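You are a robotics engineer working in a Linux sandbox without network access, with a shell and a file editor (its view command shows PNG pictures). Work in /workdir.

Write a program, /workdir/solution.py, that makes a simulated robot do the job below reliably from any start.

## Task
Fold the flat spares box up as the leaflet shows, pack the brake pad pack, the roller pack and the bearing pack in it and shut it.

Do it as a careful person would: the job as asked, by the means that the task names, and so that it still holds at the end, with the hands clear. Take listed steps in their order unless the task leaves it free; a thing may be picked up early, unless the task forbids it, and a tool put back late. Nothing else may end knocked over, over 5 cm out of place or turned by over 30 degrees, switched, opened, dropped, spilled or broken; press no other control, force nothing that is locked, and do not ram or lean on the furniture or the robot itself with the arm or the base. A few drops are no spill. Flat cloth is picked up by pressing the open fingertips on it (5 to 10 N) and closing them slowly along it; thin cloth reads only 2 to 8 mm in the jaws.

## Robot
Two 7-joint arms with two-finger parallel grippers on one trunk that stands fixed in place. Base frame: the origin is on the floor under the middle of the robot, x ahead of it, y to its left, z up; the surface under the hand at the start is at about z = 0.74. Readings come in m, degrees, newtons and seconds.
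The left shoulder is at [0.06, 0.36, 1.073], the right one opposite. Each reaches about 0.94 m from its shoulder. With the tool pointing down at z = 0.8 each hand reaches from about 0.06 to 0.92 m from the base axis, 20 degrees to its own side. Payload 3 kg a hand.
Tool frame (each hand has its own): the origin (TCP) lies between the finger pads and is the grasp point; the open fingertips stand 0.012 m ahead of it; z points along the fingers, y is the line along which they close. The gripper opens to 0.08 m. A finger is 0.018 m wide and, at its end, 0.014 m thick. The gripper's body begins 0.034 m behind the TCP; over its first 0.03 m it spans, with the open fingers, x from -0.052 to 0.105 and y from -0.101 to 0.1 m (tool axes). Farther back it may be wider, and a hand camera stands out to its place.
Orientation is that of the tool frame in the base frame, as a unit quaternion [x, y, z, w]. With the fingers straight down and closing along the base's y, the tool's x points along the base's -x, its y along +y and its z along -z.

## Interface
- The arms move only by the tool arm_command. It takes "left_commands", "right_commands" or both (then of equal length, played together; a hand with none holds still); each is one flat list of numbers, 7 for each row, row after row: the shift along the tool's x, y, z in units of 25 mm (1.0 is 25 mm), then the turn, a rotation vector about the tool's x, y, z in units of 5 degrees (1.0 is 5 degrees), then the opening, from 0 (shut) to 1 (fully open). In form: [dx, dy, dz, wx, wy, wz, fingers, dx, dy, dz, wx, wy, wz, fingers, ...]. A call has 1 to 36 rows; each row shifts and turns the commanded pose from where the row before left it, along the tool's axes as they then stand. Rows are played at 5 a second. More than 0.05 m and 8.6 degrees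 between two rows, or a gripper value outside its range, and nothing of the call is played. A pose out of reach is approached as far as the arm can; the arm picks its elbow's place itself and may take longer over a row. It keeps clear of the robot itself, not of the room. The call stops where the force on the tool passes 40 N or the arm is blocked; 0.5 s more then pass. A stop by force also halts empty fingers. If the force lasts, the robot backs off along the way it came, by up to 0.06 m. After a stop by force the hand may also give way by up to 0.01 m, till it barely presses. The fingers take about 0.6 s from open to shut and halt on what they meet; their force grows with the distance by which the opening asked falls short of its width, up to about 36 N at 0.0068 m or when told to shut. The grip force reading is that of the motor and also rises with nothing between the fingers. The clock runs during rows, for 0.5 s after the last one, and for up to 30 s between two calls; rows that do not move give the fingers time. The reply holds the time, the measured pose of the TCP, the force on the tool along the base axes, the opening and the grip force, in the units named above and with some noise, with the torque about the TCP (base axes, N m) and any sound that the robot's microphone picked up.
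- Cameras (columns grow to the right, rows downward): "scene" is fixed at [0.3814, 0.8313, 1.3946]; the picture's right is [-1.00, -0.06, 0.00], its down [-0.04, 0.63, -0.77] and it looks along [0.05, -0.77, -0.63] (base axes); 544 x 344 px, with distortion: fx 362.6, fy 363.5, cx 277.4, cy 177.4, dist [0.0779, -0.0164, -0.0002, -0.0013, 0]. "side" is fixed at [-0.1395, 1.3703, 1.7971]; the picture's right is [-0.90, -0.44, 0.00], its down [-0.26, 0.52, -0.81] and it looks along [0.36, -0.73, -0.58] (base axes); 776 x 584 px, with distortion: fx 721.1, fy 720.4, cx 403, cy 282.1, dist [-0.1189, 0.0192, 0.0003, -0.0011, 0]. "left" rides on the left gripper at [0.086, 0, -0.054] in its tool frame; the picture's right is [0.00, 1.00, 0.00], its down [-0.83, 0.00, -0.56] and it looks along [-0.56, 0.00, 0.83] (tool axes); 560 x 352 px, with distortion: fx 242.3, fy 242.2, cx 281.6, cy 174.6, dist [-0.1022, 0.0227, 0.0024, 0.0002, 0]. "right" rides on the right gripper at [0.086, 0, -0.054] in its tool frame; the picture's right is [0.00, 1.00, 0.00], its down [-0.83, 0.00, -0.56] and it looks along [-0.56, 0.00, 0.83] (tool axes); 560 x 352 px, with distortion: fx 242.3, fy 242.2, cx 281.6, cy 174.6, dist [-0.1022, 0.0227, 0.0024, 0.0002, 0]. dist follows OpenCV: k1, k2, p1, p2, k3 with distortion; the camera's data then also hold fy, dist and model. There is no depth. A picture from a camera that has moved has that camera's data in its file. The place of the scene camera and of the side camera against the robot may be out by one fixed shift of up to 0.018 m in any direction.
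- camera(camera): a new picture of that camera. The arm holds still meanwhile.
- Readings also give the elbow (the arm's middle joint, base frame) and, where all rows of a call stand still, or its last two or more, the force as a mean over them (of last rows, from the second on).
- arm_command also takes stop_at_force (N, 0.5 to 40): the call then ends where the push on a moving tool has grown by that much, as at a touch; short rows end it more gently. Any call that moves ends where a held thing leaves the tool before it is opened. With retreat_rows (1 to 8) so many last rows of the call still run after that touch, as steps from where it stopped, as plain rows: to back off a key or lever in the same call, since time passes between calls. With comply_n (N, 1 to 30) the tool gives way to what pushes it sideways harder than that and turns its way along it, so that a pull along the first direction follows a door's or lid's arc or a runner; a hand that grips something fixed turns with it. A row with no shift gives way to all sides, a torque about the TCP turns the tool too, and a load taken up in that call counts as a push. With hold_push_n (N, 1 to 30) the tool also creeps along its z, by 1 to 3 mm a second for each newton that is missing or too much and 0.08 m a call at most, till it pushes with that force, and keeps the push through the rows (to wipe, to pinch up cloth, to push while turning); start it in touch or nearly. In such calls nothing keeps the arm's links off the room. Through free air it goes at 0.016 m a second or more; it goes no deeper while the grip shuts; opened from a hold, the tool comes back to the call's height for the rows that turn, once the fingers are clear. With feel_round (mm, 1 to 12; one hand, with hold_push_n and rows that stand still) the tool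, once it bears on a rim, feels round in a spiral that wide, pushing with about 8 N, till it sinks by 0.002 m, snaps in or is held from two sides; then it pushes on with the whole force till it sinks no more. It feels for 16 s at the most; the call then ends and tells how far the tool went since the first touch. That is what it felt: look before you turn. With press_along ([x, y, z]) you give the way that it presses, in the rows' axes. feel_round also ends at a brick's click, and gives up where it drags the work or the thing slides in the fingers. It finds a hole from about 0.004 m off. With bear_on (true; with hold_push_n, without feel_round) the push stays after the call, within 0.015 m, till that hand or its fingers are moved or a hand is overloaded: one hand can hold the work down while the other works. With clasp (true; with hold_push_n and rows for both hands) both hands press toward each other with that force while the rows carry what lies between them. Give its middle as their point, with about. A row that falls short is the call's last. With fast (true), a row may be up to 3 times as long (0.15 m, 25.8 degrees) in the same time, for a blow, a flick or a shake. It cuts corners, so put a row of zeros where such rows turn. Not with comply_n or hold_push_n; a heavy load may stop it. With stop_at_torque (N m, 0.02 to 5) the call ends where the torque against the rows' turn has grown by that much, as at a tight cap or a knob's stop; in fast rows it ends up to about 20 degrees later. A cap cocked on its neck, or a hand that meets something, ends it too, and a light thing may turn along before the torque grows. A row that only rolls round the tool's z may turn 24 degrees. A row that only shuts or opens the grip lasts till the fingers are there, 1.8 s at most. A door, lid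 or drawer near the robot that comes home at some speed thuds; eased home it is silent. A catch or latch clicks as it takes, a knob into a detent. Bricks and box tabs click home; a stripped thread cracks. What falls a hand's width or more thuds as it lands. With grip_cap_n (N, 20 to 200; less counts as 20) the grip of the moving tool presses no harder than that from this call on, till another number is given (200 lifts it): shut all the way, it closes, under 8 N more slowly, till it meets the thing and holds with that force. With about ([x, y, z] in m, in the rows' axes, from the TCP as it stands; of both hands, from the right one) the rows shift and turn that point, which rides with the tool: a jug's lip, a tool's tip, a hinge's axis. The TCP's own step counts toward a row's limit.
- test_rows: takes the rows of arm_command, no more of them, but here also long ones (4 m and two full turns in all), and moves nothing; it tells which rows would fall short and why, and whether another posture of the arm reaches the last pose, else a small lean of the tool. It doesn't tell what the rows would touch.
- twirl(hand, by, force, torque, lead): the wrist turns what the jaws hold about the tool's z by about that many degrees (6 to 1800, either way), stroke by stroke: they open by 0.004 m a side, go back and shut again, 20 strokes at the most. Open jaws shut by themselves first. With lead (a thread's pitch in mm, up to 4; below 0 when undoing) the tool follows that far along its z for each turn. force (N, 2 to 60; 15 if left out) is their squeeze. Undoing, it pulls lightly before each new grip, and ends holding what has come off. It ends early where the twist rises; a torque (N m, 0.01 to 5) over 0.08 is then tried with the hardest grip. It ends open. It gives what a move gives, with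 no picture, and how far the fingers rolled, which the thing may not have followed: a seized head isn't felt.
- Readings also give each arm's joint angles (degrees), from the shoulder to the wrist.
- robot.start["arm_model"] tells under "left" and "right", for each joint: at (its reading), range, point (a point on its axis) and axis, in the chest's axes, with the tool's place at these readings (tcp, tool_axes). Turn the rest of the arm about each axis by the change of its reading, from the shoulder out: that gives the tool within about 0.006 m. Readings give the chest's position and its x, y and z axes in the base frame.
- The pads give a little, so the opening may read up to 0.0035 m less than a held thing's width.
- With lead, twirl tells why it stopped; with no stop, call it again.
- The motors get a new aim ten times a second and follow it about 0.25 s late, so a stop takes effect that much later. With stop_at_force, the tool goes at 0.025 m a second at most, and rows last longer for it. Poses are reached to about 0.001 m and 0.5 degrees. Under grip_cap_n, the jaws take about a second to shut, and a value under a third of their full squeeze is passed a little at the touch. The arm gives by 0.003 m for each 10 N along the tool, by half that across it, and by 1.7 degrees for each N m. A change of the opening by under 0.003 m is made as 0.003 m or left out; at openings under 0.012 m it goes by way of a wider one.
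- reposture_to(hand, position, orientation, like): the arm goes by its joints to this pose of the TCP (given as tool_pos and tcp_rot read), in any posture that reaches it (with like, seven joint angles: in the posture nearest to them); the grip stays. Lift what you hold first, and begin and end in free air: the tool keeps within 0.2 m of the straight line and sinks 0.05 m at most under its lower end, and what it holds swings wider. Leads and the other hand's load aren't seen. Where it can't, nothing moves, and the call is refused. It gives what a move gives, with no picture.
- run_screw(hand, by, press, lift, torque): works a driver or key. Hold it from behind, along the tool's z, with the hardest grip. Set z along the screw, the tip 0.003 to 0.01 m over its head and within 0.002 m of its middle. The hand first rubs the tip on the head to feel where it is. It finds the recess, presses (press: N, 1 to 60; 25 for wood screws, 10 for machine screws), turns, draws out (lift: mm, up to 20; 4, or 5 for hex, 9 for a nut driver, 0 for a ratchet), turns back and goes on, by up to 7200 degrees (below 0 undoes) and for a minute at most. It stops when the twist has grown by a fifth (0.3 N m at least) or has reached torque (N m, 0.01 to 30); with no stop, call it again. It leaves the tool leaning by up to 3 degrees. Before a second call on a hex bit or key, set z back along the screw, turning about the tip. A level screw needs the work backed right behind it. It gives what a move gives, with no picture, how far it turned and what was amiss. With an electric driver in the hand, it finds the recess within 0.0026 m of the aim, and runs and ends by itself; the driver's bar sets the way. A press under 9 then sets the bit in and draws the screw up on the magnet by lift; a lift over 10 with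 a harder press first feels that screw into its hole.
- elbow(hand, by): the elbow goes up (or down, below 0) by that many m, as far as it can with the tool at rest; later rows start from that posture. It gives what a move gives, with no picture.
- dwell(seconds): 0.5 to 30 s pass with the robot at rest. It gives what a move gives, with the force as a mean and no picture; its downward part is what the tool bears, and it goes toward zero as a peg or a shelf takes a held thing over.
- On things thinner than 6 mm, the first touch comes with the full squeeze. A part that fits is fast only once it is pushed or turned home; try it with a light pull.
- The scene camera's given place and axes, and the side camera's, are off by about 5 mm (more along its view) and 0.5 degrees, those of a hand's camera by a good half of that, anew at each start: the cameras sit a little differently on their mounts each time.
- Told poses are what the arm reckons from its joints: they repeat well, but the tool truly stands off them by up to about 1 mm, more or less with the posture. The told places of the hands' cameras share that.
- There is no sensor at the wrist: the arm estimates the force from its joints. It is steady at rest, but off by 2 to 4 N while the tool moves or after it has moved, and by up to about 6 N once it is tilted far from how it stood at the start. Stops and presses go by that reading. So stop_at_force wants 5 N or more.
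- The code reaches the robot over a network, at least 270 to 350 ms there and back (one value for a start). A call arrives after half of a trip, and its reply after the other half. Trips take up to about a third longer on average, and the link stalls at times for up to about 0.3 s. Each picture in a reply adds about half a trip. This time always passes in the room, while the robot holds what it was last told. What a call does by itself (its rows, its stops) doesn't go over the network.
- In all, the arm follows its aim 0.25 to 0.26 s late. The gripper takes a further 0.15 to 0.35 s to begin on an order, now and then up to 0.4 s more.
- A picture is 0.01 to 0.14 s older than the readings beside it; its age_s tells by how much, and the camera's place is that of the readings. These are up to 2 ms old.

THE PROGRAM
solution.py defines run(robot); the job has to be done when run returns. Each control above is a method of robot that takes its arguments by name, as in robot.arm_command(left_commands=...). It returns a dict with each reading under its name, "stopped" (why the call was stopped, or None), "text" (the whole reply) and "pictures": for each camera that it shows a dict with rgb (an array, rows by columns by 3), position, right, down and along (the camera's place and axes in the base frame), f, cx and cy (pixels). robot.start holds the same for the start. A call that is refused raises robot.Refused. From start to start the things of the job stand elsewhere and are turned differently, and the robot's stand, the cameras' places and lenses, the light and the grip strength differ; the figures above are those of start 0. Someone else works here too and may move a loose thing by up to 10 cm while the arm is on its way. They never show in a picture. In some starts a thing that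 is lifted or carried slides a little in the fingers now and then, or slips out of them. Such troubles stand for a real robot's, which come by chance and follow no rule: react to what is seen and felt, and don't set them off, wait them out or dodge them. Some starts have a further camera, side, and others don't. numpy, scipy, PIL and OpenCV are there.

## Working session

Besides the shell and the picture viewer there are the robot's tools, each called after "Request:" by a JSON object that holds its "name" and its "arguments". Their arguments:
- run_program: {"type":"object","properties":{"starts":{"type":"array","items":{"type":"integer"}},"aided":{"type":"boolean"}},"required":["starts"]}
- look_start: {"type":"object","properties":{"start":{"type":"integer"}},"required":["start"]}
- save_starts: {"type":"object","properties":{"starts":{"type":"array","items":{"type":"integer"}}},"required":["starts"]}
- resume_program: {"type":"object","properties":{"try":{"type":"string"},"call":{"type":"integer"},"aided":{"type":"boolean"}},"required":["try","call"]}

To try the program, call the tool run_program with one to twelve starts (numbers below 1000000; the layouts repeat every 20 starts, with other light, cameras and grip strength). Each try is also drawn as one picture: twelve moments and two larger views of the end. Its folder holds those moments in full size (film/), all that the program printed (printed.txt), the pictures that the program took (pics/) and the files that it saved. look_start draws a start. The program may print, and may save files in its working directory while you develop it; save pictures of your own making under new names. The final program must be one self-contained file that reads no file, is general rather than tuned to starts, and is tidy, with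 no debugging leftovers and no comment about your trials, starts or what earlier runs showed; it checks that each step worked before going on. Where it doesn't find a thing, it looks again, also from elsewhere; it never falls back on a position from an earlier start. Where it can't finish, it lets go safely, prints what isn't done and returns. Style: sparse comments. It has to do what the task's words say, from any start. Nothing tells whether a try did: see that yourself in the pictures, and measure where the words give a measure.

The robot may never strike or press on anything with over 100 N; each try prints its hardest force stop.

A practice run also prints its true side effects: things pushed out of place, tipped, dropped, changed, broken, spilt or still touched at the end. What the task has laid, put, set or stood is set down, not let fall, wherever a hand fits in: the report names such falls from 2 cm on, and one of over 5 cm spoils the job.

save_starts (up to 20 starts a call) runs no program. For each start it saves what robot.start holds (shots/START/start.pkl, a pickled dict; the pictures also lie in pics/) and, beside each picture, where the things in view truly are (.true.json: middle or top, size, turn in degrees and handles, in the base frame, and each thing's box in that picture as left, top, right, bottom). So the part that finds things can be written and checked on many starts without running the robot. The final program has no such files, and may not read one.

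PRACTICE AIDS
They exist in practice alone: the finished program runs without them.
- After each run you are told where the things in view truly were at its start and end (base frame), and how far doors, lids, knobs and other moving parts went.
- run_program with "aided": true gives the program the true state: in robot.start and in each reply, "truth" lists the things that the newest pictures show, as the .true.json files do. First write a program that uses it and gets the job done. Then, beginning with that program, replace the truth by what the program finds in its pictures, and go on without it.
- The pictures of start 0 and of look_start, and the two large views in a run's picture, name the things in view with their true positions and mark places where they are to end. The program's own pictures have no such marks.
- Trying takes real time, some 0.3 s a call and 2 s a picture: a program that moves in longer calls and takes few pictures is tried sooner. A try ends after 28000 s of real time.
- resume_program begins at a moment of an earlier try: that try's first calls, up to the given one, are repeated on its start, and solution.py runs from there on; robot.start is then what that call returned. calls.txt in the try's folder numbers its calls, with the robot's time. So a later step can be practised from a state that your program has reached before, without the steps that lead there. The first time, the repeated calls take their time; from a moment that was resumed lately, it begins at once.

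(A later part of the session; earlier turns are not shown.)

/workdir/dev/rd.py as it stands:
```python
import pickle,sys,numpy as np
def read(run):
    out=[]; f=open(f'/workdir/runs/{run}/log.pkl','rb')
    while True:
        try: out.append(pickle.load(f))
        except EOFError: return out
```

Request:
{"name": "run_program", "arguments": {"starts": [0,12,11,2,13,18], "aided": true}}

```text
start 0: the program ran to its end; ended at 961 s after 450 calls; force stops 0; side effects: none; picture: runs/074_start0/film.png
truly, at the start (base frame, m): flat spares box middle [0.424, 0.101, 0.741], turned 28.0 degrees; brake pad pack middle [0.5, -0.187, 0.75], turned 162.0 degrees; flat spares box inside top [0.424, 0.102, 0.743], turned 28.0 degrees; roller pack middle [0.398, -0.166, 0.75], turned -122.0 degrees; bearing pack middle [0.308, -0.127, 0.749], turned -135.0 degrees; flat spares box right side middle [0.528, 0.157, 0.741], turned to 0.0 degrees (shut 90.0, open 0.0); flat spares box right front ear middle [0.582, 0.057, 0.741], turned to -0.0 degrees (shut 90.0, open 0.0); flat spares box front wall middle [0.478, 0.001, 0.741], turned to -0.0 degrees (shut 90.0, open 0.0); leaflet middle [0.738, 0.221, 0.873], turned -100.0 degrees; flat spares box right back ear middle [0.475, 0.256, 0.741], turned to 0.0 degrees (shut 90.0, open 0.0); flat spares box wall top middle [0.492, -0.025, 0.741], turned to -0.0 degrees (shut 90.0, open 0.0); flat spares box back wall middle [0.371, 0.2, 0.741], turned to -0.0 degrees (shut 90.0, open 0.0); flat spares box inner wall middle [0.506, -0.051, 0.741], turned to -0.0 degrees (shut 90.0, open 0.0); flat spares box left side middle [0.32, 0.045, 0.741], turned to 0.0 degrees (shut 90.0, open 0.0); flat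 spares box left front ear middle [0.374, -0.054, 0.741], turned to -0.0 degrees (shut 90.0, open 0.0); flat spares box left back ear middle [0.267, 0.144, 0.741], turned to 0.0 degrees (shut 90.0, open 0.0)
truly, at the end (base frame, m): flat spares box middle [0.482, 0.009, 0.741], turned 8.0 degrees; brake pad pack middle [0.512, -0.01, 0.753], turned -82.0 degrees; flat spares box inside top [0.482, 0.011, 0.743], turned 8.0 degrees; roller pack middle [0.444, -0.012, 0.753], turned -173.0 degrees; bearing pack middle [0.475, 0.057, 0.752], turned -82.0 degrees; flat spares box wall top middle [0.494, -0.074, 0.795], turned to 85.8 degrees (shut 90.0, open 0.0); flat spares box front wall middle [0.494, -0.077, 0.768], turned to 89.5 degrees (shut 90.0, open 0.0); flat spares box inner wall middle [0.493, -0.07, 0.769], turned to 93.4 degrees (shut 90.0, open 0.0); flat spares box left front ear middle [0.432, -0.082, 0.768], turned to 89.6 degrees (shut 90.0, open 0.0); flat spares box right front ear middle [0.555, -0.066, 0.768], turned to 89.6 degrees (shut 90.0, open 0.0); flat spares box lid flap middle [0.464, 0.146, 0.953], turned to 62.8 degrees (shut 90.0, open 0.0); flat spares box left side middle [0.391, -0.003, 0.768], turned to 89.5 degrees (shut 90.0, open 0.0); flat spares box right side middle [0.573, 0.021, 0.768], turned to 89.5 degrees (shut 90.0, open 0.0); flat spares box lid middle [0.464, 0.147, 0.86], turned to 31.9 degrees (shut 90.0, open 0.0); flat spares box right lid wing middle [0.553, 0.14, 0.867], turned to 88.6 degrees (shut 90.0, open 0.0); flat spares box left lid wing middle [0.38, 0.116, 0.867], turned to 90.4 degrees (shut 90.0, open 0.0)
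truly, parts that move: flat spares box right side turns from 90 (shut) to 0 (open) degrees: 0 at the start, 0 to 156.3 on the way, 89.5 at the end; flat spares box right front ear turns from 90 (shut) to 0 (open) degrees: -0 at the start, -63.5 to 140.2 on the way, 89.6 at the end; flat spares box front wall turns from 90 (shut) to 0 (open) degrees: -0 at the start, -0.1 to 91.2 on the way, 89.5 at the end; flat spares box right back ear turns from 90 (shut) to 0 (open) degrees: 0 at the start, -61.6 to 159.3 on the way, 92.6 at the end; flat spares box wall top turns from 90 (shut) to 0 (open) degrees: -0 at the start, -1.4 to 92.9 on the way, 85.8 at the end; flat spares box back wall turns from 90 (shut) to 0 (open) degrees: -0 at the start, -0.8 to 90.5 on the way, 90.5 at the end; flat spares box inner wall turns from 90 (shut) to 0 (open) degrees: -0 at the start, -1.1 to 121.1 on the way, 93.4 at the end; flat spares box left side turns from 90 (shut) to 0 (open) degrees: 0 at the start, 0 to 157.6 on the way, 89.5 at the end
Not done yet: fold up the near side wall.
Not done yet: shut the lid (the box is not seen where it should be).
Not done yet: shut the lid (the box is not seen where it should be).
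Not done yet: shut the lid (the box is not seen where it should be).
Not done yet: shut the lid (the box is not seen where it should be).
Stopped; not done: shut the lid, and the steps after it.

start 12: the program ran to its end; ended at 982 s after 479 calls; force stops 1, the hardest at 40 N; side effects: none; picture: runs/074_start12/film.png
truly, at the start (base frame, m): flat spares box middle [0.414, 0.204, 0.741], turned 11.0 degrees; brake pad pack middle [0.306, -0.018, 0.75], turned -65.0 degrees; flat spares box inside top [0.414, 0.206, 0.743], turned 11.0 degrees; roller pack middle [0.348, -0.141, 0.75], turned 43.0 degrees; bearing pack middle [0.459, -0.095, 0.749], turned -122.0 degrees; leaflet middle [0.715, 0.253, 0.873], turned -92.0 degrees; flat spares box inner wall middle [0.447, 0.035, 0.741], turned to -0.0 degrees (shut 90.0, open 0.0); flat spares box right side middle [0.53, 0.227, 0.741], turned to 0.0 degrees (shut 90.0, open 0.0); flat spares box right back ear middle [0.508, 0.338, 0.741], turned to 0.0 degrees (shut 90.0, open 0.0); flat spares box wall top middle [0.442, 0.064, 0.741], turned to -0.0 degrees (shut 90.0, open 0.0); flat spares box right front ear middle [0.552, 0.117, 0.741], turned to -0.0 degrees (shut 90.0, open 0.0); flat spares box front wall middle [0.436, 0.093, 0.741], turned to -0.0 degrees (shut 90.0, open 0.0); flat spares box right lid wing middle [0.477, 0.446, 0.741], turned to 0.0 degrees (shut 90.0, open 0.0); flat spares box back wall middle [0.393, 0.316, 0.741], turned to -0.0 degrees (shut 90.0, open 0.0); flat spares box left front ear middle [0.32, 0.071, 0.741], turned to -0.0 degrees (shut 90.0, open 0.0); flat spares box lid middle [0.372, 0.422, 0.741], turned to 0.0 degrees (shut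 90.0, open 0.0)
truly, at the end (base frame, m): flat spares box middle [0.481, 0.008, 0.741], turned 8.0 degrees; brake pad pack middle [0.511, -0.013, 0.753], turned -82.0 degrees; flat spares box inside top [0.481, 0.009, 0.743], turned 8.0 degrees; roller pack middle [0.442, -0.014, 0.753], turned 8.0 degrees; bearing pack middle [0.474, 0.054, 0.752], turned -82.0 degrees; flat spares box wall top middle [0.493, -0.075, 0.795], turned to 86.6 degrees (shut 90.0, open 0.0); flat spares box front wall middle [0.493, -0.078, 0.768], turned to 89.5 degrees (shut 90.0, open 0.0); flat spares box inner wall middle [0.492, -0.071, 0.769], turned to 92.6 degrees (shut 90.0, open 0.0); flat spares box left front ear middle [0.431, -0.084, 0.768], turned to 89.6 degrees (shut 90.0, open 0.0); flat spares box right front ear middle [0.555, -0.066, 0.768], turned to 89.6 degrees (shut 90.0, open 0.0); flat spares box lid flap middle [0.461, 0.145, 0.953], turned to 62.8 degrees (shut 90.0, open 0.0); flat spares box left side middle [0.39, -0.006, 0.768], turned to 89.6 degrees (shut 90.0, open 0.0); flat spares box right side middle [0.572, 0.021, 0.768], turned to 89.6 degrees (shut 90.0, open 0.0); flat spares box lid middle [0.461, 0.146, 0.86], turned to 31.9 degrees (shut 90.0, open 0.0); flat spares box right lid wing middle [0.55, 0.139, 0.867], turned to 90.0 degrees (shut 90.0, open 0.0); flat spares box left lid wing middle [0.378, 0.114, 0.867], turned to 90.5 degrees (shut 90.0, open 0.0)
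truly, parts that move: flat spares box inner wall turns from 90 (shut) to 0 (open) degrees: -0 at the start, -0.8 to 120.9 on the way, 92.6 at the end; flat spares box right side turns from 90 (shut) to 0 (open) degrees: 0 at the start, 0 to 156.4 on the way, 89.6 at the end; flat spares box right back ear turns from 90 (shut) to 0 (open) degrees: 0 at the start, -61.2 to 159.6 on the way, 90.6 at the end; flat spares box wall top turns from 90 (shut) to 0 (open) degrees: -0 at the start, -1 to 93.9 on the way, 86.6 at the end; flat spares box right front ear turns from 90 (shut) to 0 (open) degrees: -0 at the start, -63.8 to 139.3 on the way, 89.6 at the end; flat spares box front wall turns from 90 (shut) to 0 (open) degrees: -0 at the start, -0.3 to 91.4 on the way, 89.5 at the end; flat spares box right lid wing turns from 90 (shut) to 0 (open) degrees: 0 at the start, 0 to 151.8 on the way, 90 at the end; flat spares box back wall turns from 90 (shut) to 0 (open) degrees: -0 at the start, -0.3 to 90.5 on the way, 90.5 at the end
Not done yet: fold up the near side wall.
Not done yet: fold up the front wall.
Not done yet: shut the lid (the box is not seen where it should be).
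Not done yet: shut the lid (the box is not seen where it should be).
Not done yet: shut the lid (the box is not seen where it should be).
Not done yet: shut the lid (the box is not seen where it should be).
Stopped; not done: shut the lid, and the steps after it.

start 11: the program ran to its end; ended at 1078 s after 514 calls; force stops 3, the hardest at 43 N; side effects: none; picture: runs/074_start11/film.png
truly, at the start (base frame, m): flat spares box middle [0.538, 0.15, 0.741], turned -28.0 degrees; brake pad pack middle [0.437, -0.236, 0.75], turned -109.0 degrees; flat spares box inside top [0.539, 0.151, 0.743], turned -28.0 degrees; roller pack middle [0.652, -0.15, 0.75], turned -123.0 degrees; bearing pack middle [0.563, -0.179, 0.749], turned -94.0 degrees; flat spares box back wall middle [0.591, 0.25, 0.741], turned to -0.0 degrees (shut 90.0, open 0.0); flat spares box right back ear middle [0.695, 0.195, 0.741], turned to 0.0 degrees (shut 90.0, open 0.0); leaflet middle [0.89, 0.227, 0.873], turned -86.0 degrees; flat spares box lid middle [0.641, 0.346, 0.741], turned to 0.0 degrees (shut 90.0, open 0.0); flat spares box right lid wing middle [0.738, 0.299, 0.741], turned to 0.0 degrees (shut 90.0, open 0.0); flat spares box right side middle [0.643, 0.095, 0.741], turned to 0.0 degrees (shut 90.0, open 0.0); flat spares box left back ear middle [0.486, 0.304, 0.741], turned to 0.0 degrees (shut 90.0, open 0.0); flat spares box left lid wing middle [0.547, 0.399, 0.741], turned to 0.0 degrees (shut 90.0, open 0.0); flat spares box lid flap middle [0.689, 0.437, 0.741], turned to 0.0 degrees (shut 90.0, open 0.0); flat spares box left side middle [0.434, 0.205, 0.741], turned to 0.0 degrees (shut 90.0, open 0.0); flat spares box front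 wall middle [0.485, 0.05, 0.741], turned to -0.0 degrees (shut 90.0, open 0.0)
truly, at the end (base frame, m): flat spares box middle [0.53, 0.009, 0.741], turned 9.0 degrees; brake pad pack middle [0.561, -0.012, 0.753], turned -81.0 degrees; flat spares box inside top [0.53, 0.011, 0.743], turned 9.0 degrees; roller pack middle [0.488, -0.014, 0.753], turned -172.0 degrees; bearing pack middle [0.523, 0.056, 0.752], turned -82.0 degrees; flat spares box wall top middle [0.543, -0.074, 0.795], turned to 81.2 degrees (shut 90.0, open 0.0); flat spares box front wall middle [0.543, -0.077, 0.768], turned to 89.5 degrees (shut 90.0, open 0.0); flat spares box inner wall middle [0.542, -0.07, 0.769], turned to 97.9 degrees (shut 90.0, open 0.0); flat spares box right front ear middle [0.604, -0.064, 0.768], turned to 89.6 degrees (shut 90.0, open 0.0); flat spares box left front ear middle [0.481, -0.083, 0.768], turned to 89.6 degrees (shut 90.0, open 0.0); flat spares box lid flap middle [0.51, 0.145, 0.954], turned to 62.7 degrees (shut 90.0, open 0.0); flat spares box right side middle [0.621, 0.023, 0.768], turned to 89.8 degrees (shut 90.0, open 0.0); flat spares box left side middle [0.44, -0.005, 0.768], turned to 90.3 degrees (shut 90.0, open 0.0); flat spares box lid middle [0.509, 0.146, 0.86], turned to 32.2 degrees (shut 90.0, open 0.0); flat spares box right lid wing middle [0.598, 0.14, 0.867], turned to 90.1 degrees (shut 90.0, open 0.0); flat spares box left lid wing middle [0.427, 0.114, 0.867], turned to 91.5 degrees (shut 90.0, open 0.0)
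truly, parts that move: flat spares box back wall turns from 90 (shut) to 0 (open) degrees: -0 at the start, -0.4 to 90.5 on the way, 90.5 at the end; flat spares box right back ear turns from 90 (shut) to 0 (open) degrees: 0 at the start, -60.9 to 156.7 on the way, 91.1 at the end; flat spares box lid turns from 90 (shut) to 0 (open) degrees: 0 at the start, -1.3 to 65.9 on the way, 32.2 at the end; flat spares box right lid wing turns from 90 (shut) to 0 (open) degrees: 0 at the start, 0 to 152.1 on the way, 90.1 at the end; flat spares box right side turns from 90 (shut) to 0 (open) degrees: 0 at the start, 0 to 155.7 on the way, 89.8 at the end; flat spares box left back ear turns from 90 (shut) to 0 (open) degrees: 0 at the start, -69.4 to 157.1 on the way, 91.3 at the end; flat spares box left lid wing turns from 90 (shut) to 0 (open) degrees: 0 at the start, 0 to 154.1 on the way, 91.5 at the end; flat spares box lid flap turns from 90 (shut) to 0 (open) degrees: 0 at the start, -0.1 to 108.3 on the way, 62.7 at the end
Not done yet: slide the blank within reach of both hands.
Not done yet: lock the inner wall (the front wall is not in the fingers).
Not done yet: lock the inner wall (stopped in row 6 (right hand): the force on the tool passed its limit at 43 N (the readings are from after the stop); the commanded pose is now the measured one).
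Not done yet: lock the inner wall.
Not done yet: shut the lid (the box is not seen where it should be).
Not done yet: shut the lid (the box is not seen where it should be).
Not done yet: shut the lid (the box is not seen where it should be).
Not done yet: shut the lid (the box is not seen where it should be).
Stopped; not done: shut the lid, and the steps after it.

start 2: the program ran to its end; ended at 906 s after 432 calls; force stops 1, the hardest at 46 N; side effects: spares box lid is still touched; picture: runs/074_start2/film.png
truly, at the start (base frame, m): flat spares box middle [0.449, 0.109, 0.741], turned -1.0 degrees; brake pad pack middle [0.438, -0.238, 0.75], turned -107.0 degrees; flat spares box inside top [0.449, 0.111, 0.743], turned -1.0 degrees; roller pack middle [0.619, -0.097, 0.75], turned -84.0 degrees; bearing pack middle [0.553, -0.288, 0.749], turned -136.0 degrees; leaflet middle [0.822, 0.07, 0.873], turned -86.0 degrees; flat spares box right side middle [0.568, 0.108, 0.741], turned to 0.0 degrees (shut 90.0, open 0.0); flat spares box right back ear middle [0.569, 0.221, 0.741], turned to 0.0 degrees (shut 90.0, open 0.0); flat spares box right front ear middle [0.566, -0.004, 0.741], turned to -0.0 degrees (shut 90.0, open 0.0); flat spares box right lid wing middle [0.559, 0.333, 0.741], turned to 0.0 degrees (shut 90.0, open 0.0); flat spares box inner wall middle [0.448, -0.063, 0.741], turned to -0.0 degrees (shut 90.0, open 0.0); flat spares box back wall middle [0.451, 0.223, 0.741], turned to -0.0 degrees (shut 90.0, open 0.0); flat spares box wall top middle [0.448, -0.034, 0.741], turned to -0.0 degrees (shut 90.0, open 0.0); flat spares box front wall middle [0.448, -0.004, 0.741], turned to -0.0 degrees (shut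 90.0, open 0.0); flat spares box lid middle [0.452, 0.331, 0.741], turned to 0.0 degrees (shut 90.0, open 0.0); flat spares box left front ear middle [0.33, -0.002, 0.741], turned to -0.0 degrees (shut 90.0, open 0.0)
truly, at the end (base frame, m): flat spares box middle [0.483, -0.008, 0.741], turned 8.0 degrees; brake pad pack middle [0.513, -0.029, 0.753], turned -82.0 degrees; flat spares box inside top [0.483, -0.006, 0.743], turned 8.0 degrees; roller pack middle [0.443, -0.029, 0.753], turned -173.0 degrees; bearing pack middle [0.476, 0.039, 0.752], turned -82.0 degrees; flat spares box lid flap middle [0.473, 0.069, 0.947], turned to 55.6 degrees (shut 90.0, open 0.0); flat spares box lid middle [0.468, 0.103, 0.858], turned to 56.9 degrees (shut 90.0, open 0.0); flat spares box wall top middle [0.494, -0.091, 0.795], turned to 87.0 degrees (shut 90.0, open 0.0); flat spares box right lid wing middle [0.557, 0.093, 0.858], turned to 90.3 degrees (shut 90.0, open 0.0); flat spares box left lid wing middle [0.385, 0.071, 0.858], turned to 90.9 degrees (shut 90.0, open 0.0); flat spares box front wall middle [0.494, -0.094, 0.768], turned to 89.5 degrees (shut 90.0, open 0.0); flat spares box inner wall middle [0.493, -0.087, 0.769], turned to 92.2 degrees (shut 90.0, open 0.0); flat spares box left front ear middle [0.432, -0.099, 0.768], turned to 89.6 degrees (shut 90.0, open 0.0); flat spares box right front ear middle [0.556, -0.083, 0.768], turned to 89.6 degrees (shut 90.0, open 0.0); flat spares box right side middle [0.574, 0.004, 0.768], turned to 89.6 degrees (shut 90.0, open 0.0); flat spares box left side middle [0.392, -0.02, 0.768], turned to 89.6 degrees (shut 90.0, open 0.0)
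truly, parts that move: flat spares box right side turns from 90 (shut) to 0 (open) degrees: 0 at the start, 0 to 156.1 on the way, 89.6 at the end; flat spares box right back ear turns from 90 (shut) to 0 (open) degrees: 0 at the start, -61.2 to 159.3 on the way, 92.6 at the end; flat spares box right front ear turns from 90 (shut) to 0 (open) degrees: -0 at the start, -63 to 137.8 on the way, 89.6 at the end; flat spares box right lid wing turns from 90 (shut) to 0 (open) degrees: 0 at the start, 0 to 152.1 on the way, 90.3 at the end; flat spares box inner wall turns from 90 (shut) to 0 (open) degrees: -0 at the start, -0.8 to 119.5 on the way, 92.2 at the end; flat spares box back wall turns from 90 (shut) to 0 (open) degrees: -0 at the start, -0.1 to 90.5 on the way, 72.9 at the end; flat spares box wall top turns from 90 (shut) to 0 (open) degrees: -0 at the start, -1.1 to 94.6 on the way, 87 at the end; flat spares box front wall turns from 90 (shut) to 0 (open) degrees: -0 at the start, -0.1 to 91.1 on the way, 89.5 at the end
Not done yet: shut the lid (the box is not seen where it should be).
Not done yet: shut the lid (the box is not seen where it should be).
Not done yet: shut the lid (the box is not seen where it should be).
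Not done yet: shut the lid (stopped in row 13 (left hand): the force on the tool passed its limit at 46 N (the readings are from after the stop); the commanded pose is now the measured one).
Stopped; not done: shut the lid, and the steps after it.

start 13: the program ran to its end; ended at 618 s after 287 calls; force stops 2, the hardest at 42 N; side effects: none; picture: runs/074_start13/film.png
truly, at the start (base frame, m): flat spares box middle [0.402, 0.223, 0.741], turned 4.0 degrees; brake pad pack middle [0.291, -0.12, 0.75], turned -78.0 degrees; flat spares box inside top [0.402, 0.224, 0.743], turned 4.0 degrees; roller pack middle [0.446, -0.044, 0.75], turned -167.0 degrees; bearing pack middle [0.475, -0.149, 0.749], turned -132.0 degrees; flat spares box right back ear middle [0.512, 0.343, 0.741], turned to 0.0 degrees (shut 90.0, open 0.0); leaflet middle [0.749, 0.195, 0.873], turned -99.0 degrees; flat spares box right side middle [0.52, 0.231, 0.741], turned to 0.0 degrees (shut 90.0, open 0.0); flat spares box right lid wing middle [0.494, 0.454, 0.741], turned to 0.0 degrees (shut 90.0, open 0.0); flat spares box back wall middle [0.394, 0.336, 0.741], turned to -0.0 degrees (shut 90.0, open 0.0); flat spares box right front ear middle [0.527, 0.119, 0.741], turned to -0.0 degrees (shut 90.0, open 0.0); flat spares box lid middle [0.387, 0.444, 0.741], turned to 0.0 degrees (shut 90.0, open 0.0); flat spares box front wall middle [0.41, 0.11, 0.741], turned to -0.0 degrees (shut 90.0, open 0.0); flat spares box wall top middle [0.412, 0.08, 0.741], turned to -0.0 degrees (shut 90.0, open 0.0); flat spares box left back ear middle [0.277, 0.327, 0.741], turned to 0.0 degrees (shut 90.0, open 0.0); flat spares box inner wall middle [0.414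, 0.051, 0.741], turned to -0.0 degrees (shut 90.0, open 0.0)
truly, at the end (base frame, m): flat spares box middle [0.415, 0.081, 0.742], turned 9.0 degrees; brake pad pack middle [0.461, -0.268, 0.75], turned -89.0 degrees; flat spares box inside top [0.415, 0.083, 0.743], turned 9.0 degrees; roller pack middle [0.64, -0.168, 0.75], turned -160.0 degrees; bearing pack middle [0.563, -0.261, 0.749], turned -132.0 degrees; flat spares box inner wall middle [0.433, -0.027, 0.803], turned to 66.6 degrees (shut 90.0, open 0.0); flat spares box wall top middle [0.436, -0.044, 0.781], turned to 24.0 degrees (shut 90.0, open 0.0); flat spares box front wall middle [0.433, -0.024, 0.76], turned to 42.9 degrees (shut 90.0, open 0.0); flat spares box left front ear middle [0.367, -0.014, 0.769], turned to 84.3 degrees (shut 90.0, open 0.0); flat spares box right front ear middle [0.492, 0.007, 0.769], turned to 84.3 degrees (shut 90.0, open 0.0); flat spares box left back ear middle [0.339, 0.151, 0.769], turned to 93.0 degrees (shut 90.0, open 0.0); flat spares box right back ear middle [0.464, 0.171, 0.769], turned to 94.2 degrees (shut 90.0, open 0.0); flat spares box back wall middle [0.396, 0.193, 0.742], turned to -0.0 degrees (shut 90.0, open 0.0); flat spares box lid middle [0.379, 0.299, 0.741], turned to 0.0 degrees (shut 90.0, open 0.0); flat spares box left side middle [0.324, 0.066, 0.768], turned to 87.8 degrees (shut 90.0, open 0.0); flat spares box right side middle [0.506, 0.096, 0.768], turned to 87.8 degrees (shut 90.0, open 0.0)
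truly, parts that move: flat spares box right back ear turns from 90 (shut) to 0 (open) degrees: 0 at the start, -61.5 to 160.5 on the way, 94.2 at the end; flat spares box right side turns from 90 (shut) to 0 (open) degrees: 0 at the start, 0 to 156.2 on the way, 87.8 at the end; flat spares box right lid wing turns from 90 (shut) to 0 (open) degrees: 0 at the start, 0 to 0.5 on the way, 0.5 at the end; flat spares box back wall turns from 90 (shut) to 0 (open) degrees: -0 at the start, -6.6 to 2.4 on the way, -0 at the end; flat spares box right front ear turns from 90 (shut) to 0 (open) degrees: -0 at the start, -63.4 to 136.1 on the way, 84.3 at the end; flat spares box lid turns from 90 (shut) to 0 (open) degrees: 0 at the start, -0.1 to 5.1 on the way, 0 at the end; flat spares box front wall turns from 90 (shut) to 0 (open) degrees: -0 at the start, -0 to 91.3 on the way, 42.9 at the end; flat spares box wall top turns from 90 (shut) to 0 (open) degrees: -0 at the start, -0.8 to 54.9 on the way, 24 at the end
Not done yet: fold up the front wall.
Not done yet: lock the inner wall (stopped in row 10 (right hand): the force on the tool passed its limit at 42 N (the readings are from after the stop); the commanded pose is now the measured one).
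Not done yet: lock the inner wall (the front wall is not in the fingers).
Not done yet: lock the inner wall (the front wall is not in the fingers).
Not done yet: lock the inner wall (the front wall is not in the fingers).
Stopped; not done: lock the inner wall, and the steps after it.

start 18: the program ran to its end; ended at 974 s after 456 calls; force stops 0; side effects: none; picture: runs/074_start18/film.png
truly, at the start (base frame, m): flat spares box middle [0.482, 0.086, 0.741], turned -1.0 degrees; brake pad pack middle [0.347, -0.121, 0.75], turned 165.0 degrees; flat spares box inside top [0.482, 0.087, 0.743], turned -1.0 degrees; roller pack middle [0.425, -0.21, 0.75], turned 160.0 degrees; bearing pack middle [0.293, -0.207, 0.749], turned -84.0 degrees; flat spares box back wall middle [0.485, 0.199, 0.741], turned to -0.0 degrees (shut 90.0, open 0.0); flat spares box right back ear middle [0.603, 0.196, 0.742], turned to 0.0 degrees (shut 90.0, open 0.0); flat spares box right side middle [0.6, 0.083, 0.742], turned to 0.0 degrees (shut 90.0, open 0.0); leaflet middle [0.748, 0.276, 0.873], turned -84.0 degrees; flat spares box lid middle [0.487, 0.307, 0.741], turned to 0.0 degrees (shut 90.0, open 0.0); flat spares box right lid wing middle [0.595, 0.308, 0.741], turned to 0.0 degrees (shut 90.0, open 0.0); flat spares box left back ear middle [0.367, 0.201, 0.742], turned to 0.0 degrees (shut 90.0, open 0.0); flat spares box left side middle [0.364, 0.088, 0.741], turned to 0.0 degrees (shut 90.0, open 0.0); flat spares box front wall middle [0.48, -0.028, 0.741], turned to 0.0 degrees (shut 90.0, open 0.0); flat spares box right front ear middle [0.598, -0.029, 0.741], turned to 0.0 degrees (shut 90.0, open 0.0); flat spares box wall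 top middle [0.479, -0.057, 0.741], turned to 0.0 degrees (shut 90.0, open 0.0)
truly, at the end (base frame, m): flat spares box middle [0.482, 0.008, 0.741], turned 8.0 degrees; brake pad pack middle [0.511, -0.012, 0.753], turned -82.0 degrees; flat spares box inside top [0.481, 0.01, 0.743], turned 8.0 degrees; roller pack middle [0.442, -0.015, 0.753], turned 8.0 degrees; bearing pack middle [0.474, 0.054, 0.752], turned -81.0 degrees; flat spares box wall top middle [0.493, -0.075, 0.795], turned to 87.0 degrees (shut 90.0, open 0.0); flat spares box front wall middle [0.494, -0.078, 0.768], turned to 89.5 degrees (shut 90.0, open 0.0); flat spares box inner wall middle [0.493, -0.071, 0.769], turned to 92.2 degrees (shut 90.0, open 0.0); flat spares box left front ear middle [0.432, -0.083, 0.768], turned to 89.6 degrees (shut 90.0, open 0.0); flat spares box right front ear middle [0.555, -0.066, 0.768], turned to 89.6 degrees (shut 90.0, open 0.0); flat spares box lid flap middle [0.462, 0.143, 0.953], turned to 64.4 degrees (shut 90.0, open 0.0); flat spares box left side middle [0.391, -0.005, 0.768], turned to 89.6 degrees (shut 90.0, open 0.0); flat spares box right side middle [0.572, 0.021, 0.768], turned to 89.6 degrees (shut 90.0, open 0.0); flat spares box lid middle [0.462, 0.145, 0.86], turned to 32.2 degrees (shut 90.0, open 0.0); flat spares box right lid wing middle [0.552, 0.138, 0.867], turned to 88.5 degrees (shut 90.0, open 0.0); flat spares box left lid wing middle [0.379, 0.114, 0.867], turned to 90.4 degrees (shut 90.0, open 0.0)
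truly, parts that move: flat spares box back wall turns from 90 (shut) to 0 (open) degrees: -0 at the start, -0.4 to 90.5 on the way, 90.5 at the end; flat spares box right back ear turns from 90 (shut) to 0 (open) degrees: 0 at the start, -62.1 to 156.3 on the way, 90.9 at the end; flat spares box right side turns from 90 (shut) to 0 (open) degrees: 0 at the start, 0 to 155.9 on the way, 89.6 at the end; flat spares box lid turns from 90 (shut) to 0 (open) degrees: 0 at the start, -1.2 to 65.6 on the way, 32.2 at the end; flat spares box right lid wing turns from 90 (shut) to 0 (open) degrees: 0 at the start, 0 to 149.4 on the way, 88.5 at the end; flat spares box left back ear turns from 90 (shut) to 0 (open) degrees: 0 at the start, -68.2 to 157.5 on the way, 90.2 at the end; flat spares box left side turns from 90 (shut) to 0 (open) degrees: 0 at the start, 0 to 157.7 on the way, 89.6 at the end; flat spares box front wall turns from 90 (shut) to 0 (open) degrees: 0 at the start, -0.4 to 91.2 on the way, 89.5 at the end
Not done yet: fold up the front wall.
Not done yet: shut the lid (the box is not seen where it should be).
Not done yet: shut the lid (the box is not seen where it should be).
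Not done yet: shut the lid (the box is not seen where it should be).
Not done yet: shut the lid (the box is not seen where it should be).
Stopped; not done: shut the lid, and the steps after it.
```

```bash
cd /workdir; for s in 0 2; do echo "--- $s"; sed -n '/== shut the lid/,$p' runs/074_start$s/trace.txt | cut -c1-220; done; echo; sed -n '/== lock/,/== fold up the back/p' runs/074_start11/trace.txt | cut -c1-240; echo; sed -n '/== lock/,$p' runs/074_start13/trace.txt | cut -c1-240
```

```text
--- 0
== shut the lid c420 t898 -20 51
LOOK c423 t901 [482.   10.9   7.8] 97/139 err [0.  0.9 0.1] ffe 90-6 nfe 90-9 bw 32-1 lid -1+1
  press right [-1.2  1.2  7.9] [-3.3 -2.2 22.3] -0.5
  ## 112 [-0.2 -0.9  1. ] 8.0 0 bw=32 fw=90 iw=93 nbe=87 nfe=90 nw=90 ns=90 lid=21 f=63 fbe=93 ffe=90 fw=89 fs=90 wt=86
UNSURE [481.6   9.8   0.    7.8  -0.   89.7  91.8  92.2  87.4  83.1  81.1  89.2  88.5  93.   21.    0.   88.4  90.   61.5] 13.0 49.0 [0.9 1.  0.3 0.6]
find_box 0.31255132 7.7517495237747625 [472  64   0]
LOST [481.6   9.8   0.    7.8  -0.   89.7  91.8  92.2  87.4  83.1  81.1  89.2  88.5  93.   21.    0.   88.4  90.   61.5] 13.0 49.0 [0.9 1.  0.3 0.6]
>> Not done yet: shut the lid (the box is not seen where it should be).
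UNSURE [481.2   9.4   0.    8.   -0.   89.3  91.2  92.   87.   82.8  81.2  89.3  88.5  93.   64.5   0.   88.4  90.   61.5] 25.0 55.0 [0.7 0.8 0.3 0.3]
find_box 0.5674669 37.96163815640265 [496  24   0]
LOST [485.7  32.3  -0.   34.1  -0.1  90.3  91.2  91.3  85.   84.6  79.2  91.7  88.4  93.   87.9  24.   88.4  90.   61.5] 23.0 69.0 [0.9 1.2 0.3 0.4]
>> Not done yet: shut the lid (the box is not seen where it should be).
UNSURE [481.8   8.4   0.1   7.7   0.3  89.5  93.   92.2  87.1  83.3  80.2  90.   88.9  93.   89.5  74.1  88.4  90.   61.5] 22.0 47.0 [0.9 1.  0.3 0.4]
find_box 0.594545 31.742413253797732 [488  36   0]
LOST [491.   41.7  -0.1  27.6   0.1  87.   93.   92.5  87.3  86.7  80.8  88.9  89.2  93.   86.6   9.1  88.4  90.   61.5] 13.0 70.0 [1.  1.3 0.3 0.5]
>> Not done yet: shut the lid (the box is not seen where it should be).
UNSURE [481.    9.1   0.    8.1   0.   89.2  90.4  92.1  88.1  82.9  82.8  89.3  88.5  93.   65.    0.   88.4  90.   61.5] 27.0 55.0 [0.7 0.8 0.3 0.3]
find_box 0.5790497 35.09826808809768 [496  28   0]
LOST [483.   32.7   0.1  37.5  -0.6  88.3  89.5  91.6  86.3  84.   79.8  89.3  88.6  93.   86.9  -0.1  88.9  90.   61.5] 20.0 69.0 [0.9 1.2 0.3 0.3]
>> Not done yet: shut the lid (the box is not seen where it should be).
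>> Stopped; not done: shut the lid, and the steps after it.
--- 2
== shut the lid c374 t788 58 51
LOOK c377 t790 [480.5  10.5   8. ] 103/131 err [0.2 0.7 0.1] ffe 90-7 nfe 90-7 bw 33-0 lid -1+1
  press right [-0.7  0.4  9.3] [-4.7 -3.3 25.2] 2.1
  ## 112 [ 0.4 -0.6  2. ] 8.0 0 bw=33 fw=90 iw=92 nbe=87 nfe=90 nw=91 ns=90 lid=21 f=64 fbe=93 ffe=90 fw=90 fs=90 wt=87
UNSURE [479.5   6.5   0.    8.    0.4  90.7  91.   91.2  87.6  83.4  83.2  88.9  89.1  90.9  15.    0.   90.9  90.8  62. ] 14.0 39.0 [0.9 0.9 0.3 0.5]
find_box 0.33326688 8.041998303511544 [480   8   0]
LOST [479.5   6.5   0.    8.    0.4  90.7  91.   91.2  87.6  83.4  83.2  88.9  89.1  90.9  15.    0.   90.9  90.8  62. ] 14.0 39.0 [0.9 0.9 0.3 0.5]
>> Not done yet: shut the lid (the box is not seen where it should be).
LOOK c396 t832 [479.9   6.    7.9] 29/48 err [  2.5 -16.2  -1.8] b 8-8 ffe 90-7 nfe 90-7 bw 82-13 lid 32-32
  press right [-0.6  0.1  6.8] [-3.8 -4.3 21.1] -1.6
  ## 112 [0.2 1.  1. ] 8.0 0 bw=90 fw=90 iw=92 nbe=90 nfe=90 nw=91 ns=90 lid=45 f=64 fbe=93 ffe=90 fw=90 fs=90 wt=87
UNSURE [479.8   6.8   0.    8.3   0.5  89.9  90.3  91.1  87.6  82.7  83.3  88.7  89.   90.9  15.    0.   90.9  90.8  61.9] 13.0 38.0 [0.9 0.9 0.3 0.6]
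find_box 0.35535076 8.348692210275383 [480   8   0]
LOST [479.8   6.8   0.    8.3   0.5  89.9  90.3  91.1  87.6  82.7  83.3  88.7  89.   90.9  15.    0.   90.9  90.8  61.9] 13.0 38.0 [0.9 0.9 0.3 0.6]
>> Not done yet: shut the lid (the box is not seen where it should be).
UNSURE [481.2   5.1   0.1   7.6   0.3  90.2  90.3  90.4  87.1  82.9  83.3  89.6  89.1  90.9  87.1  19.5  90.9  90.8  61.9] 28.0 48.0 [0.7 0.8 0.3 0.3]
find_box 0.70873904 7.591759022535982 [480   8   0]
LOST [481.2   5.2   0.1   7.6   0.3  90.4  90.4  90.   86.8  83.3  83.6  89.7  89.1  90.9  87.3   4.6  90.9  90.8  61.9] 28.0 48.0 [0.7 0.8 0.3 0.3]
>> Not done yet: shut the lid (the box is not seen where it should be).
LOOK c417 t872 [481.    5.5   7.6] 30/48 err [  2.1 -10.1  -1.3] b 5-5 ffe 90-6 nfe 90-7 bw 68+20 lid 34-30
  press right [-0.6  0.6  8.7] [-0.4 -3.3 23.5] -0.2
  ## 112 [-0.8  1.6  1. ] 8.0 0 bw=73 fw=90 iw=92 nbe=88 nfe=90 nw=91 ns=90 lid=53 f=58 fbe=93 ffe=90 fw=90 fs=90 wt=87
>> Not done yet: shut the lid (stopped in row 13 (left hand): the force on the tool passed its limit at 46 N (the readings are from after the stop); the commanded pose is now the measured one).
>> Stopped; not done: shut the lid, and the steps after it.

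== lock the inner wall c207 t447 51 32
LOOK c210 t449 [530.8  54.4  17.1] 121/147 err [0.  0.  0.1] fw 41+3 wt 10-9 iw 1-1
  press left [ 0.9 -0.2  9. ] [-2.6  3.4 23.9] -0.2
  ## over [ 0.1 -0.4  1. ] 17.0 0 fw=89 iw=52 nbe=92 nfe=92 ns=85 fbe=92 ffe=93 fs=85 wt=58
  restart stopped in row 14 (right hand): the held thing left the tool
  ## pinched [ 0.1 -0.4  1. ] 17.0 0 fw=90 iw=102 nbe=92 nfe=90 ns=89 fbe=92 ffe=90 fs=89 wt=71
[0.6 2.  3.5] [ 1.3  2.  10. ] 13.299999999999999 
>> Not done yet: lock the inner wall (the front wall is not in the fingers).
LOOK c228 t492 [531.6  54.5  17.1] 94/120 err [0.8 0.8 0.1] ffe 87-6 fw 51+2 wt 48-18 iw 56+21
  press left [0.3 0.1 7.8] [-1.5  3.6 22.3] -0.6
  restart stopped in row 12 (left hand): the force on the tool passed 
  ## astride [-0.4 27.8  2. ] 17.0 0 fw=67 iw=63 nbe=92 nfe=88 ns=89 fbe=92 ffe=88 fs=89 wt=54
  ## over [-0.7 26.9  1. ] 17.0 0 fw=70 iw=83 nbe=92 nfe=90 ns=90 fbe=92 ffe=90 fs=90 wt=37
>> Not done yet: lock the inner wall (stopped in row 6 (right hand): the force on the tool passed its limit at 43 N (the readings are from after the stop); the commanded pose is now the measured one).
UNSURE [528.4  67.2  -0.1  16.9  -0.8  88.6  89.   90.   89.9  76.6  83.2  87.   83.   86.6  -0.9   0.8   0.7   0.2   0.1] 54.0 120.0 [0.8 1.2 0.3 0.2]
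find_box 0.94718295 16.940370481586086 [524  84   0]
LOOK c244 t526 [524.2  81.3  17.2] 100/120 err [0.1 0.6 0.1] ffe 88-6 fw 51+2 wt 48-15 iw 56+16
  press left [0.6 0.3 7.5] [-1.5  3.6 22.4] -1.0
  ## astride [1.  0.4 4. ] 17.0 2 bw=2 fw=90 iw=57 nbe=92 nfe=90 ns=90 fbe=92 ffe=90 fs=90 wt=49
  ## over [1.  0.4 2. ] 17.0 1 fw=89 iw=64 nbe=92 nfe=90 ns=90 fbe=92 ffe=90 fs=90 wt=55
  restart stopped in row 10 (left hand): the force on the tool passed 
  ## pinched [1.  0.4 2. ] 18.0 0 fw=90 iw=111 nbe=92 nfe=90 ns=90 fbe=92 ffe=90 fs=90 wt=69
[ 0.1  0.3 -0.7] [ 0.3  2.5 -0.5] 9.0 
  tabs 1.2 [  1.6 -84.1  11.9] [-9.9 -0.5 30.3] 13.0 1.1 
  ##  [ 0.7 -0.6  1. ] 18.0 0 fw=90 iw=109 nbe=92 nfe=90 ns=90 fbe=92 ffe=90 fs=90 wt=70
  tabs 2.2 [  1.5 -84.4  11.9] [-9.   0.2 29.4] 13.0 1.4 
  ##  [ 0.7 -0.6  1. ] 17.0 0 fw=90 iw=109 nbe=92 nfe=90 ns=90 fbe=92 ffe=90 fs=90 wt=70
  tabs 0.4 [  1.6 -84.3  11.9] [-10.5  -2.9  30.6] 13.0 1.8 
  ##  [ 0.7 -0.6  1. ] 18.0 0 fw=90 iw=109 nbe=92 nfe=90 ns=90 fbe=92 ffe=90 fs=90 wt=70
  tabs 3.0 [  1.3 -84.8  11.8] [-10.4   0.9  29.7] 13.0 1.0 
  ##  [ 0.4 -1.5  1. ] 17.0 0 fw=90 iw=109 nbe=92 nfe=90 ns=90 fbe=92 ffe=90 fs=90 wt=70
  tabs 1.2 [  1.3 -85.2  11.9] [-10.5  -1.8  31.2] 13.0 1.5 
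  ##  [ 0.4 -1.5  1. ] 17.0 0 fw=90 iw=109 nbe=92 nfe=90 ns=90 fbe=92 ffe=90 fs=90 wt=70
LOOK c287 t611 [524.2  80.1  17.4] 95/108 err [ 0.1 -0.1 -0. ] ffe 87-7 nfe 88-6 fw 52+1 wt 48-17 iw 64+20
>> Not done yet: lock the inner wall.
LOOK c292 t617 [524.5  79.3  17.5] 107/122 err [ 0.5 -0.8 -0. ] ffe 87-5 nfe 88-5 fw 52+3 wt 48-17 iw 64+18
  press left [ 0.1 -0.   7.4] [-0.7  1.5 22.6] -0.8999999999999999
  ## astride [1.  1.5 4. ] 18.0 1 bw=1 fw=90 iw=64 nbe=92 nfe=90 ns=90 fbe=92 ffe=90 fs=90 wt=48
  ## over [1.  1.5 3. ] 18.0 1 bw=1 fw=88 iw=66 nbe=92 nfe=90 ns=90 fbe=92 ffe=90 fs=90 wt=50
  ## pinched [1.  1.5 2. ] 18.0 0 fw=90 iw=111 nbe=92 nfe=90 ns=90 fbe=92 ffe=90 fs=90 wt=69
[0.3 1.7 2.6] [3.4 4.3 2. ] 9.0 
  tabs 1.2 [  1.4 -83.1  13.7] [-8.6 -1.8 33.2] 10.4 28.4 
  ##  [0.7 0.5 1. ] 18.0 0 fw=90 iw=106 nbe=92 nfe=90 ns=90 fbe=92 ffe=90 fs=90 wt=74
  tabs 2.2 [  1.4 -83.5  13. ] [-8.9 -5.2 32.5] 10.4 28.3 
  ##  [0.7 0.5 1. ] 18.0 0 fw=90 iw=102 nbe=92 nfe=90 ns=90 fbe=92 ffe=90 fs=90 wt=78
  tabs 0.4 [  1.4 -83.3  13. ] [-11.9  -9.7  33.8] 10.4 28.4 click, click
  ##  [0.7 0.5 1. ] 18.0 0 fw=90 iw=101 nbe=92 nfe=90 ns=90 fbe=92 ffe=90 fs=90 wt=79
LOOK c326 t687 [524.6  80.2  17.5] 91/112 err [-0.3 -0.1 -0. ] ffe 90-7 nfe 90-6 fw 90-1 wt 78+10 iw 101-8
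== fold up the back wall c326 t687 45 17

== lock the inner wall c226 t477 54 31
LOOK c229 t479 [416.   58.5   9.7] 119/147 err [-1.6 -1.5 -0.1] fs 87-4 fw 42+4 wt 9-8 iw 1-1
  press left [-0.1  0.2  7.9] [-0.5  3.1 23.7] -0.6000000000000001
  ## over [1.3 1.3 1. ] 10.0 0 fw=87 iw=61 nbe=94 nfe=90 ns=84 fbe=95 ffe=90 fs=84 wt=52
>> Not done yet: lock the inner wall (stopped in row 10 (right hand): the force on the tool passed its limit at 42 N (the readings are from after the stop); the commanded pose is now the measured one).
LOOK c244 t513 [416.5  58.9   9.5] 109/141 err [-1.  -2.7 -0.2] ffe 84-4 fw 50+6 wt 28+2 iw 45-4
  press left [-0.7  0.3  6.3] [-0.7  3.  21.7] 0.0
  ## astride [2.  2.8 3. ] 10.0 1 bw=1 fw=90 iw=42 nbe=94 nfe=91 ns=86 fbe=95 ffe=91 fs=86 wt=24
  ## over [2.  2.8 3. ] 10.0 1 bw=1 fw=86 iw=42 nbe=94 nfe=89 ns=86 fbe=95 ffe=89 fs=86 wt=24
  ## pinched [2.  2.8 1. ] 10.0 0 fw=63 iw=91 nbe=94 nfe=86 ns=86 fbe=95 ffe=86 fs=86 wt=19
[-0.5 -3.   0.9] [ -0.7 -11.6   4.8] 32.099999999999994 
>> Not done yet: lock the inner wall (the front wall is not in the fingers).
LOOK c259 t548 [416.5  60.8   9.6] 119/134 err [-1.  -1.4 -0.1] fw 50+1 wt 28+1 iw 50+1
  press left [-0.9  0.1  7.2] [ 0.4  3.1 25.4] 1.0
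  ## astride [1.7 0.9 3. ] 10.0 1 bw=1 fw=82 iw=79 nbe=93 nfe=88 ns=85 fbe=95 ffe=88 fs=85 wt=11
  ## over [1.7 0.9 3. ] 10.0 1 bw=1 fw=87 iw=78 nbe=93 nfe=89 ns=85 fbe=95 ffe=89 fs=85 wt=20
  ## pinched [ 0.2 -1.9  4. ] 10.0 2 bw=-7 fw=84 iw=112 nbe=93 nfe=89 ns=88 lid=5 fbe=95 ffe=89 fs=88 wt=15
[-1.7  9.7  3.5] [ 1.8 18.3  1. ] 44.1 
>> Not done yet: lock the inner wall (the front wall is not in the fingers).
LOOK c274 t585 [415.7  59.2   9.5] 130/147 err [-1.5 -0.3 -0.2] fw 51+4 wt 27+3 iw 65+7
  press left [-1.1  0.7  6.7] [-0.5  3.7 22.5] -1.8999999999999997
  restart stopped in row 11 (left hand): the force on the tool passed 
  ## astride [ 2.8 20.6  4. ] 9.0 1 fw=69 iw=96 nbe=93 nfe=88 ns=88 lid=1 fbe=94 ffe=88 fs=88 wt=21
  ## over [ 2.8 20.6  2. ] 9.0 0 fw=67 iw=65 nbe=93 nfe=88 ns=88 fbe=94 ffe=88 fs=88 wt=23
  ## pinched [ 2.9 21.6  3. ] 9.0 1 fw=42 iw=113 nbe=93 nfe=84 nw=1 ns=88 lid=1 fbe=94 ffe=84 fs=88 wt=7
[-0.4 -2.4 -0.5] [ 0.2 -6.6  0.2] 27.3 
>> Not done yet: lock the inner wall (the front wall is not in the fingers).
>> Stopped; not done: lock the inner wall, and the steps after it.
```

```bash
cd /workdir; ls runs/074_start0/pics | tail -22; cat dev/mont.py | head -30; ls dev; cat /tmp/tr.py | head -30
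```

```text
465_right.json
465_right.png
474_right.json
474_right.png
476_left.json
476_left.png
477_right.json
477_right.png
491_right.json
491_right.png
495_left.json
495_left.png
496_right.json
496_right.png
500_left.json
500_left.png
501_right.json
501_right.png
504_left.json
504_left.png
505_right.json
505_right.png
import sys,glob,numpy as np
from PIL import Image
fs=sys.argv[2:]; n=int(sys.argv[1]); ims=[Image.open(f).convert('RGB').resize((560,352)) for f in fs]
while len(ims)%n: ims.append(Image.new('RGB',(560,352)))
Image.fromarray(np.vstack([np.hstack([np.array(i) for i in ims[k:k+n]]) for k in range(0,len(ims),n)])).save('/tmp/a.png')
base0.py
base1.py
build.sh
clr.py
fold1.py
fold2.py
fold3.py
fold4.py
fold5.py
kin.py
log.py
mk.sh
model.py
mont.py
plan.py
rd.py
res.py
smoke.py
smokeall.sh
truth.py
vd.py
vis0.py
import sys; sys.path.insert(0,'/workdir/dev')
from rd import read
exec(open('/workdir/src/a_rig.py').read())
np.set_printoptions(precision=1,suppress=True,linewidth=200)
L=read(sys.argv[1]); a,b=int(sys.argv[2]),int(sys.argv[3]); hs=sys.argv[4].split(',')
T={}
for i,(n,kw,o) in enumerate(L):
    T.update({t['name'].replace('flat spares box ',''):t for t in o.get('truth',[])})
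    if 'left_joint angles' in o and a<=i<=b:
        bx=T['flat spares box']; O=np.array([*bx['centre'][:2],.74])*1000; A=rot(Z,bx['yaw'])
        s=''
        for h in hs:
            R=Rotation.from_quat(o[h+'_tcp_rot']).as_matrix(); p=A.T@(1000*np.array(o[h+'_tool_pos'])+12*R[:,2]-O)
            s+=f" {h[0]} {p} F {A.T@np.array(o[h+'_contact_force'])} gap {1000*o[h+'_finger_gap']:.1f}"
        print(i,n[:6],o['t'],s,o['stopped'] or '')
```

```bash
cd /workdir; P=runs/074_start0/pics; python3 dev/mont.py 2 $P/476_left.png $P/477_right.png $P/491_right.png $P/496_right.png; cat dev/rd.py dev/vd.py dev/res.py
```

```text
import pickle,sys,numpy as np
def read(run):
    out=[]; f=open(f'/workdir/runs/{run}/log.pkl','rb')
    while True:
        try: out.append(pickle.load(f))
        except EOFError: return out
"""dev helpers for vision: load logs, truth -> state, drawing"""
import sys; sys.path.insert(0,'/workdir/dev')
from rd import read
from PIL import Image
from scipy.optimize import least_squares
for _f in ('a_rig','b_sight'): exec(open(f'/workdir/src/{_f}.py').read())
np.set_printoptions(precision=1,suppress=True,linewidth=200)
exec(open('/workdir/dev/truth.py').read())
def shots(run,T=None):
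    """groups of consecutive pictures with no move between"""
    T=dict(T or {}); out=[]; last=None; fresh=True
    for i,(n,kw,o) in enumerate(read(run)):
        new={t['name'].replace('flat spares box ',''):t for t in o.get('truth',[])}
        if 'left_tool_pos' in o: last=o; fresh=True
        T.update(new)
        pics={h:p for h,p in o.get('pictures',{}).items() if h in HANDS}
        if not pics: continue
        if fresh: out.append(dict(i=i,t=last['t'],pics={},now={},tools={h:(rigid(Rotation.from_quat(last[h+'_tcp_rot']).as_matrix(),1000*np.array(last[h+'_tool_pos'])-TABLE*Z),1000*last[h+'_finger_gap']) for h in HANDS})); fresh=False
        out[-1]['pics'].update(pics); out[-1]['now'].update(new); out[-1]['T']=dict(T)
    return out
def views(s,mount=None): return [View(p,h,s['tools'],np.zeros(6) if mount is None else mount[h]) for h,p in s['pics'].items()]
def draw(box,v,k=2):
    im=cv2.resize(v.rgb.astype(np.uint8),None,fx=k,fy=k,interpolation=cv2.INTER_CUBIC)
    panel,P,H,Wd,cr=box.edges(v,np.ones(len(NAMES),bool))
    for p,h,w,c in zip(P,H,Wd,cr):
        for s in ((-1,1) if w.any() else (0,)):
            a,b=[tuple(np.round(((v.project(p+s*w+e*h*0.6)+0.5)*k-0.5)*16).astype(int)) for e in(-1,1)]
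            cv2.line(im,a,b,(0,255,255) if c else (255,0,255) if w.any() else (0,255,0),1,cv2.LINE_AA,4)
    return im
def sheet(ims,n=2):
    ims=list(ims)
    while len(ims)%n: ims.append(ims[0]*0)
    Image.fromarray(np.vstack([np.hstack(ims[k:k+n]) for k in range(0,len(ims),n)])).save('/tmp/a.png')


def resumed(robot):
    g = Job(Logged(robot)); g.__dict__.update(pickle.loads(lzma.decompress(base64.b64decode(STATE)))); g.pressing=set(); return g
def st(g, t):
    T = g.robot.T; n = lambda k: T[k]['now'] if k in T else -1
    log(t, 'fw %.1f wt %.1f iw %.1f' % tuple(n(k) for k in ('front wall', 'wall top', 'inner wall')), g.tip('right')[0], g.force('right'), 'gap %.1f' % g.gap('right'), g.reply['right_grip_force'], g.heard)
```

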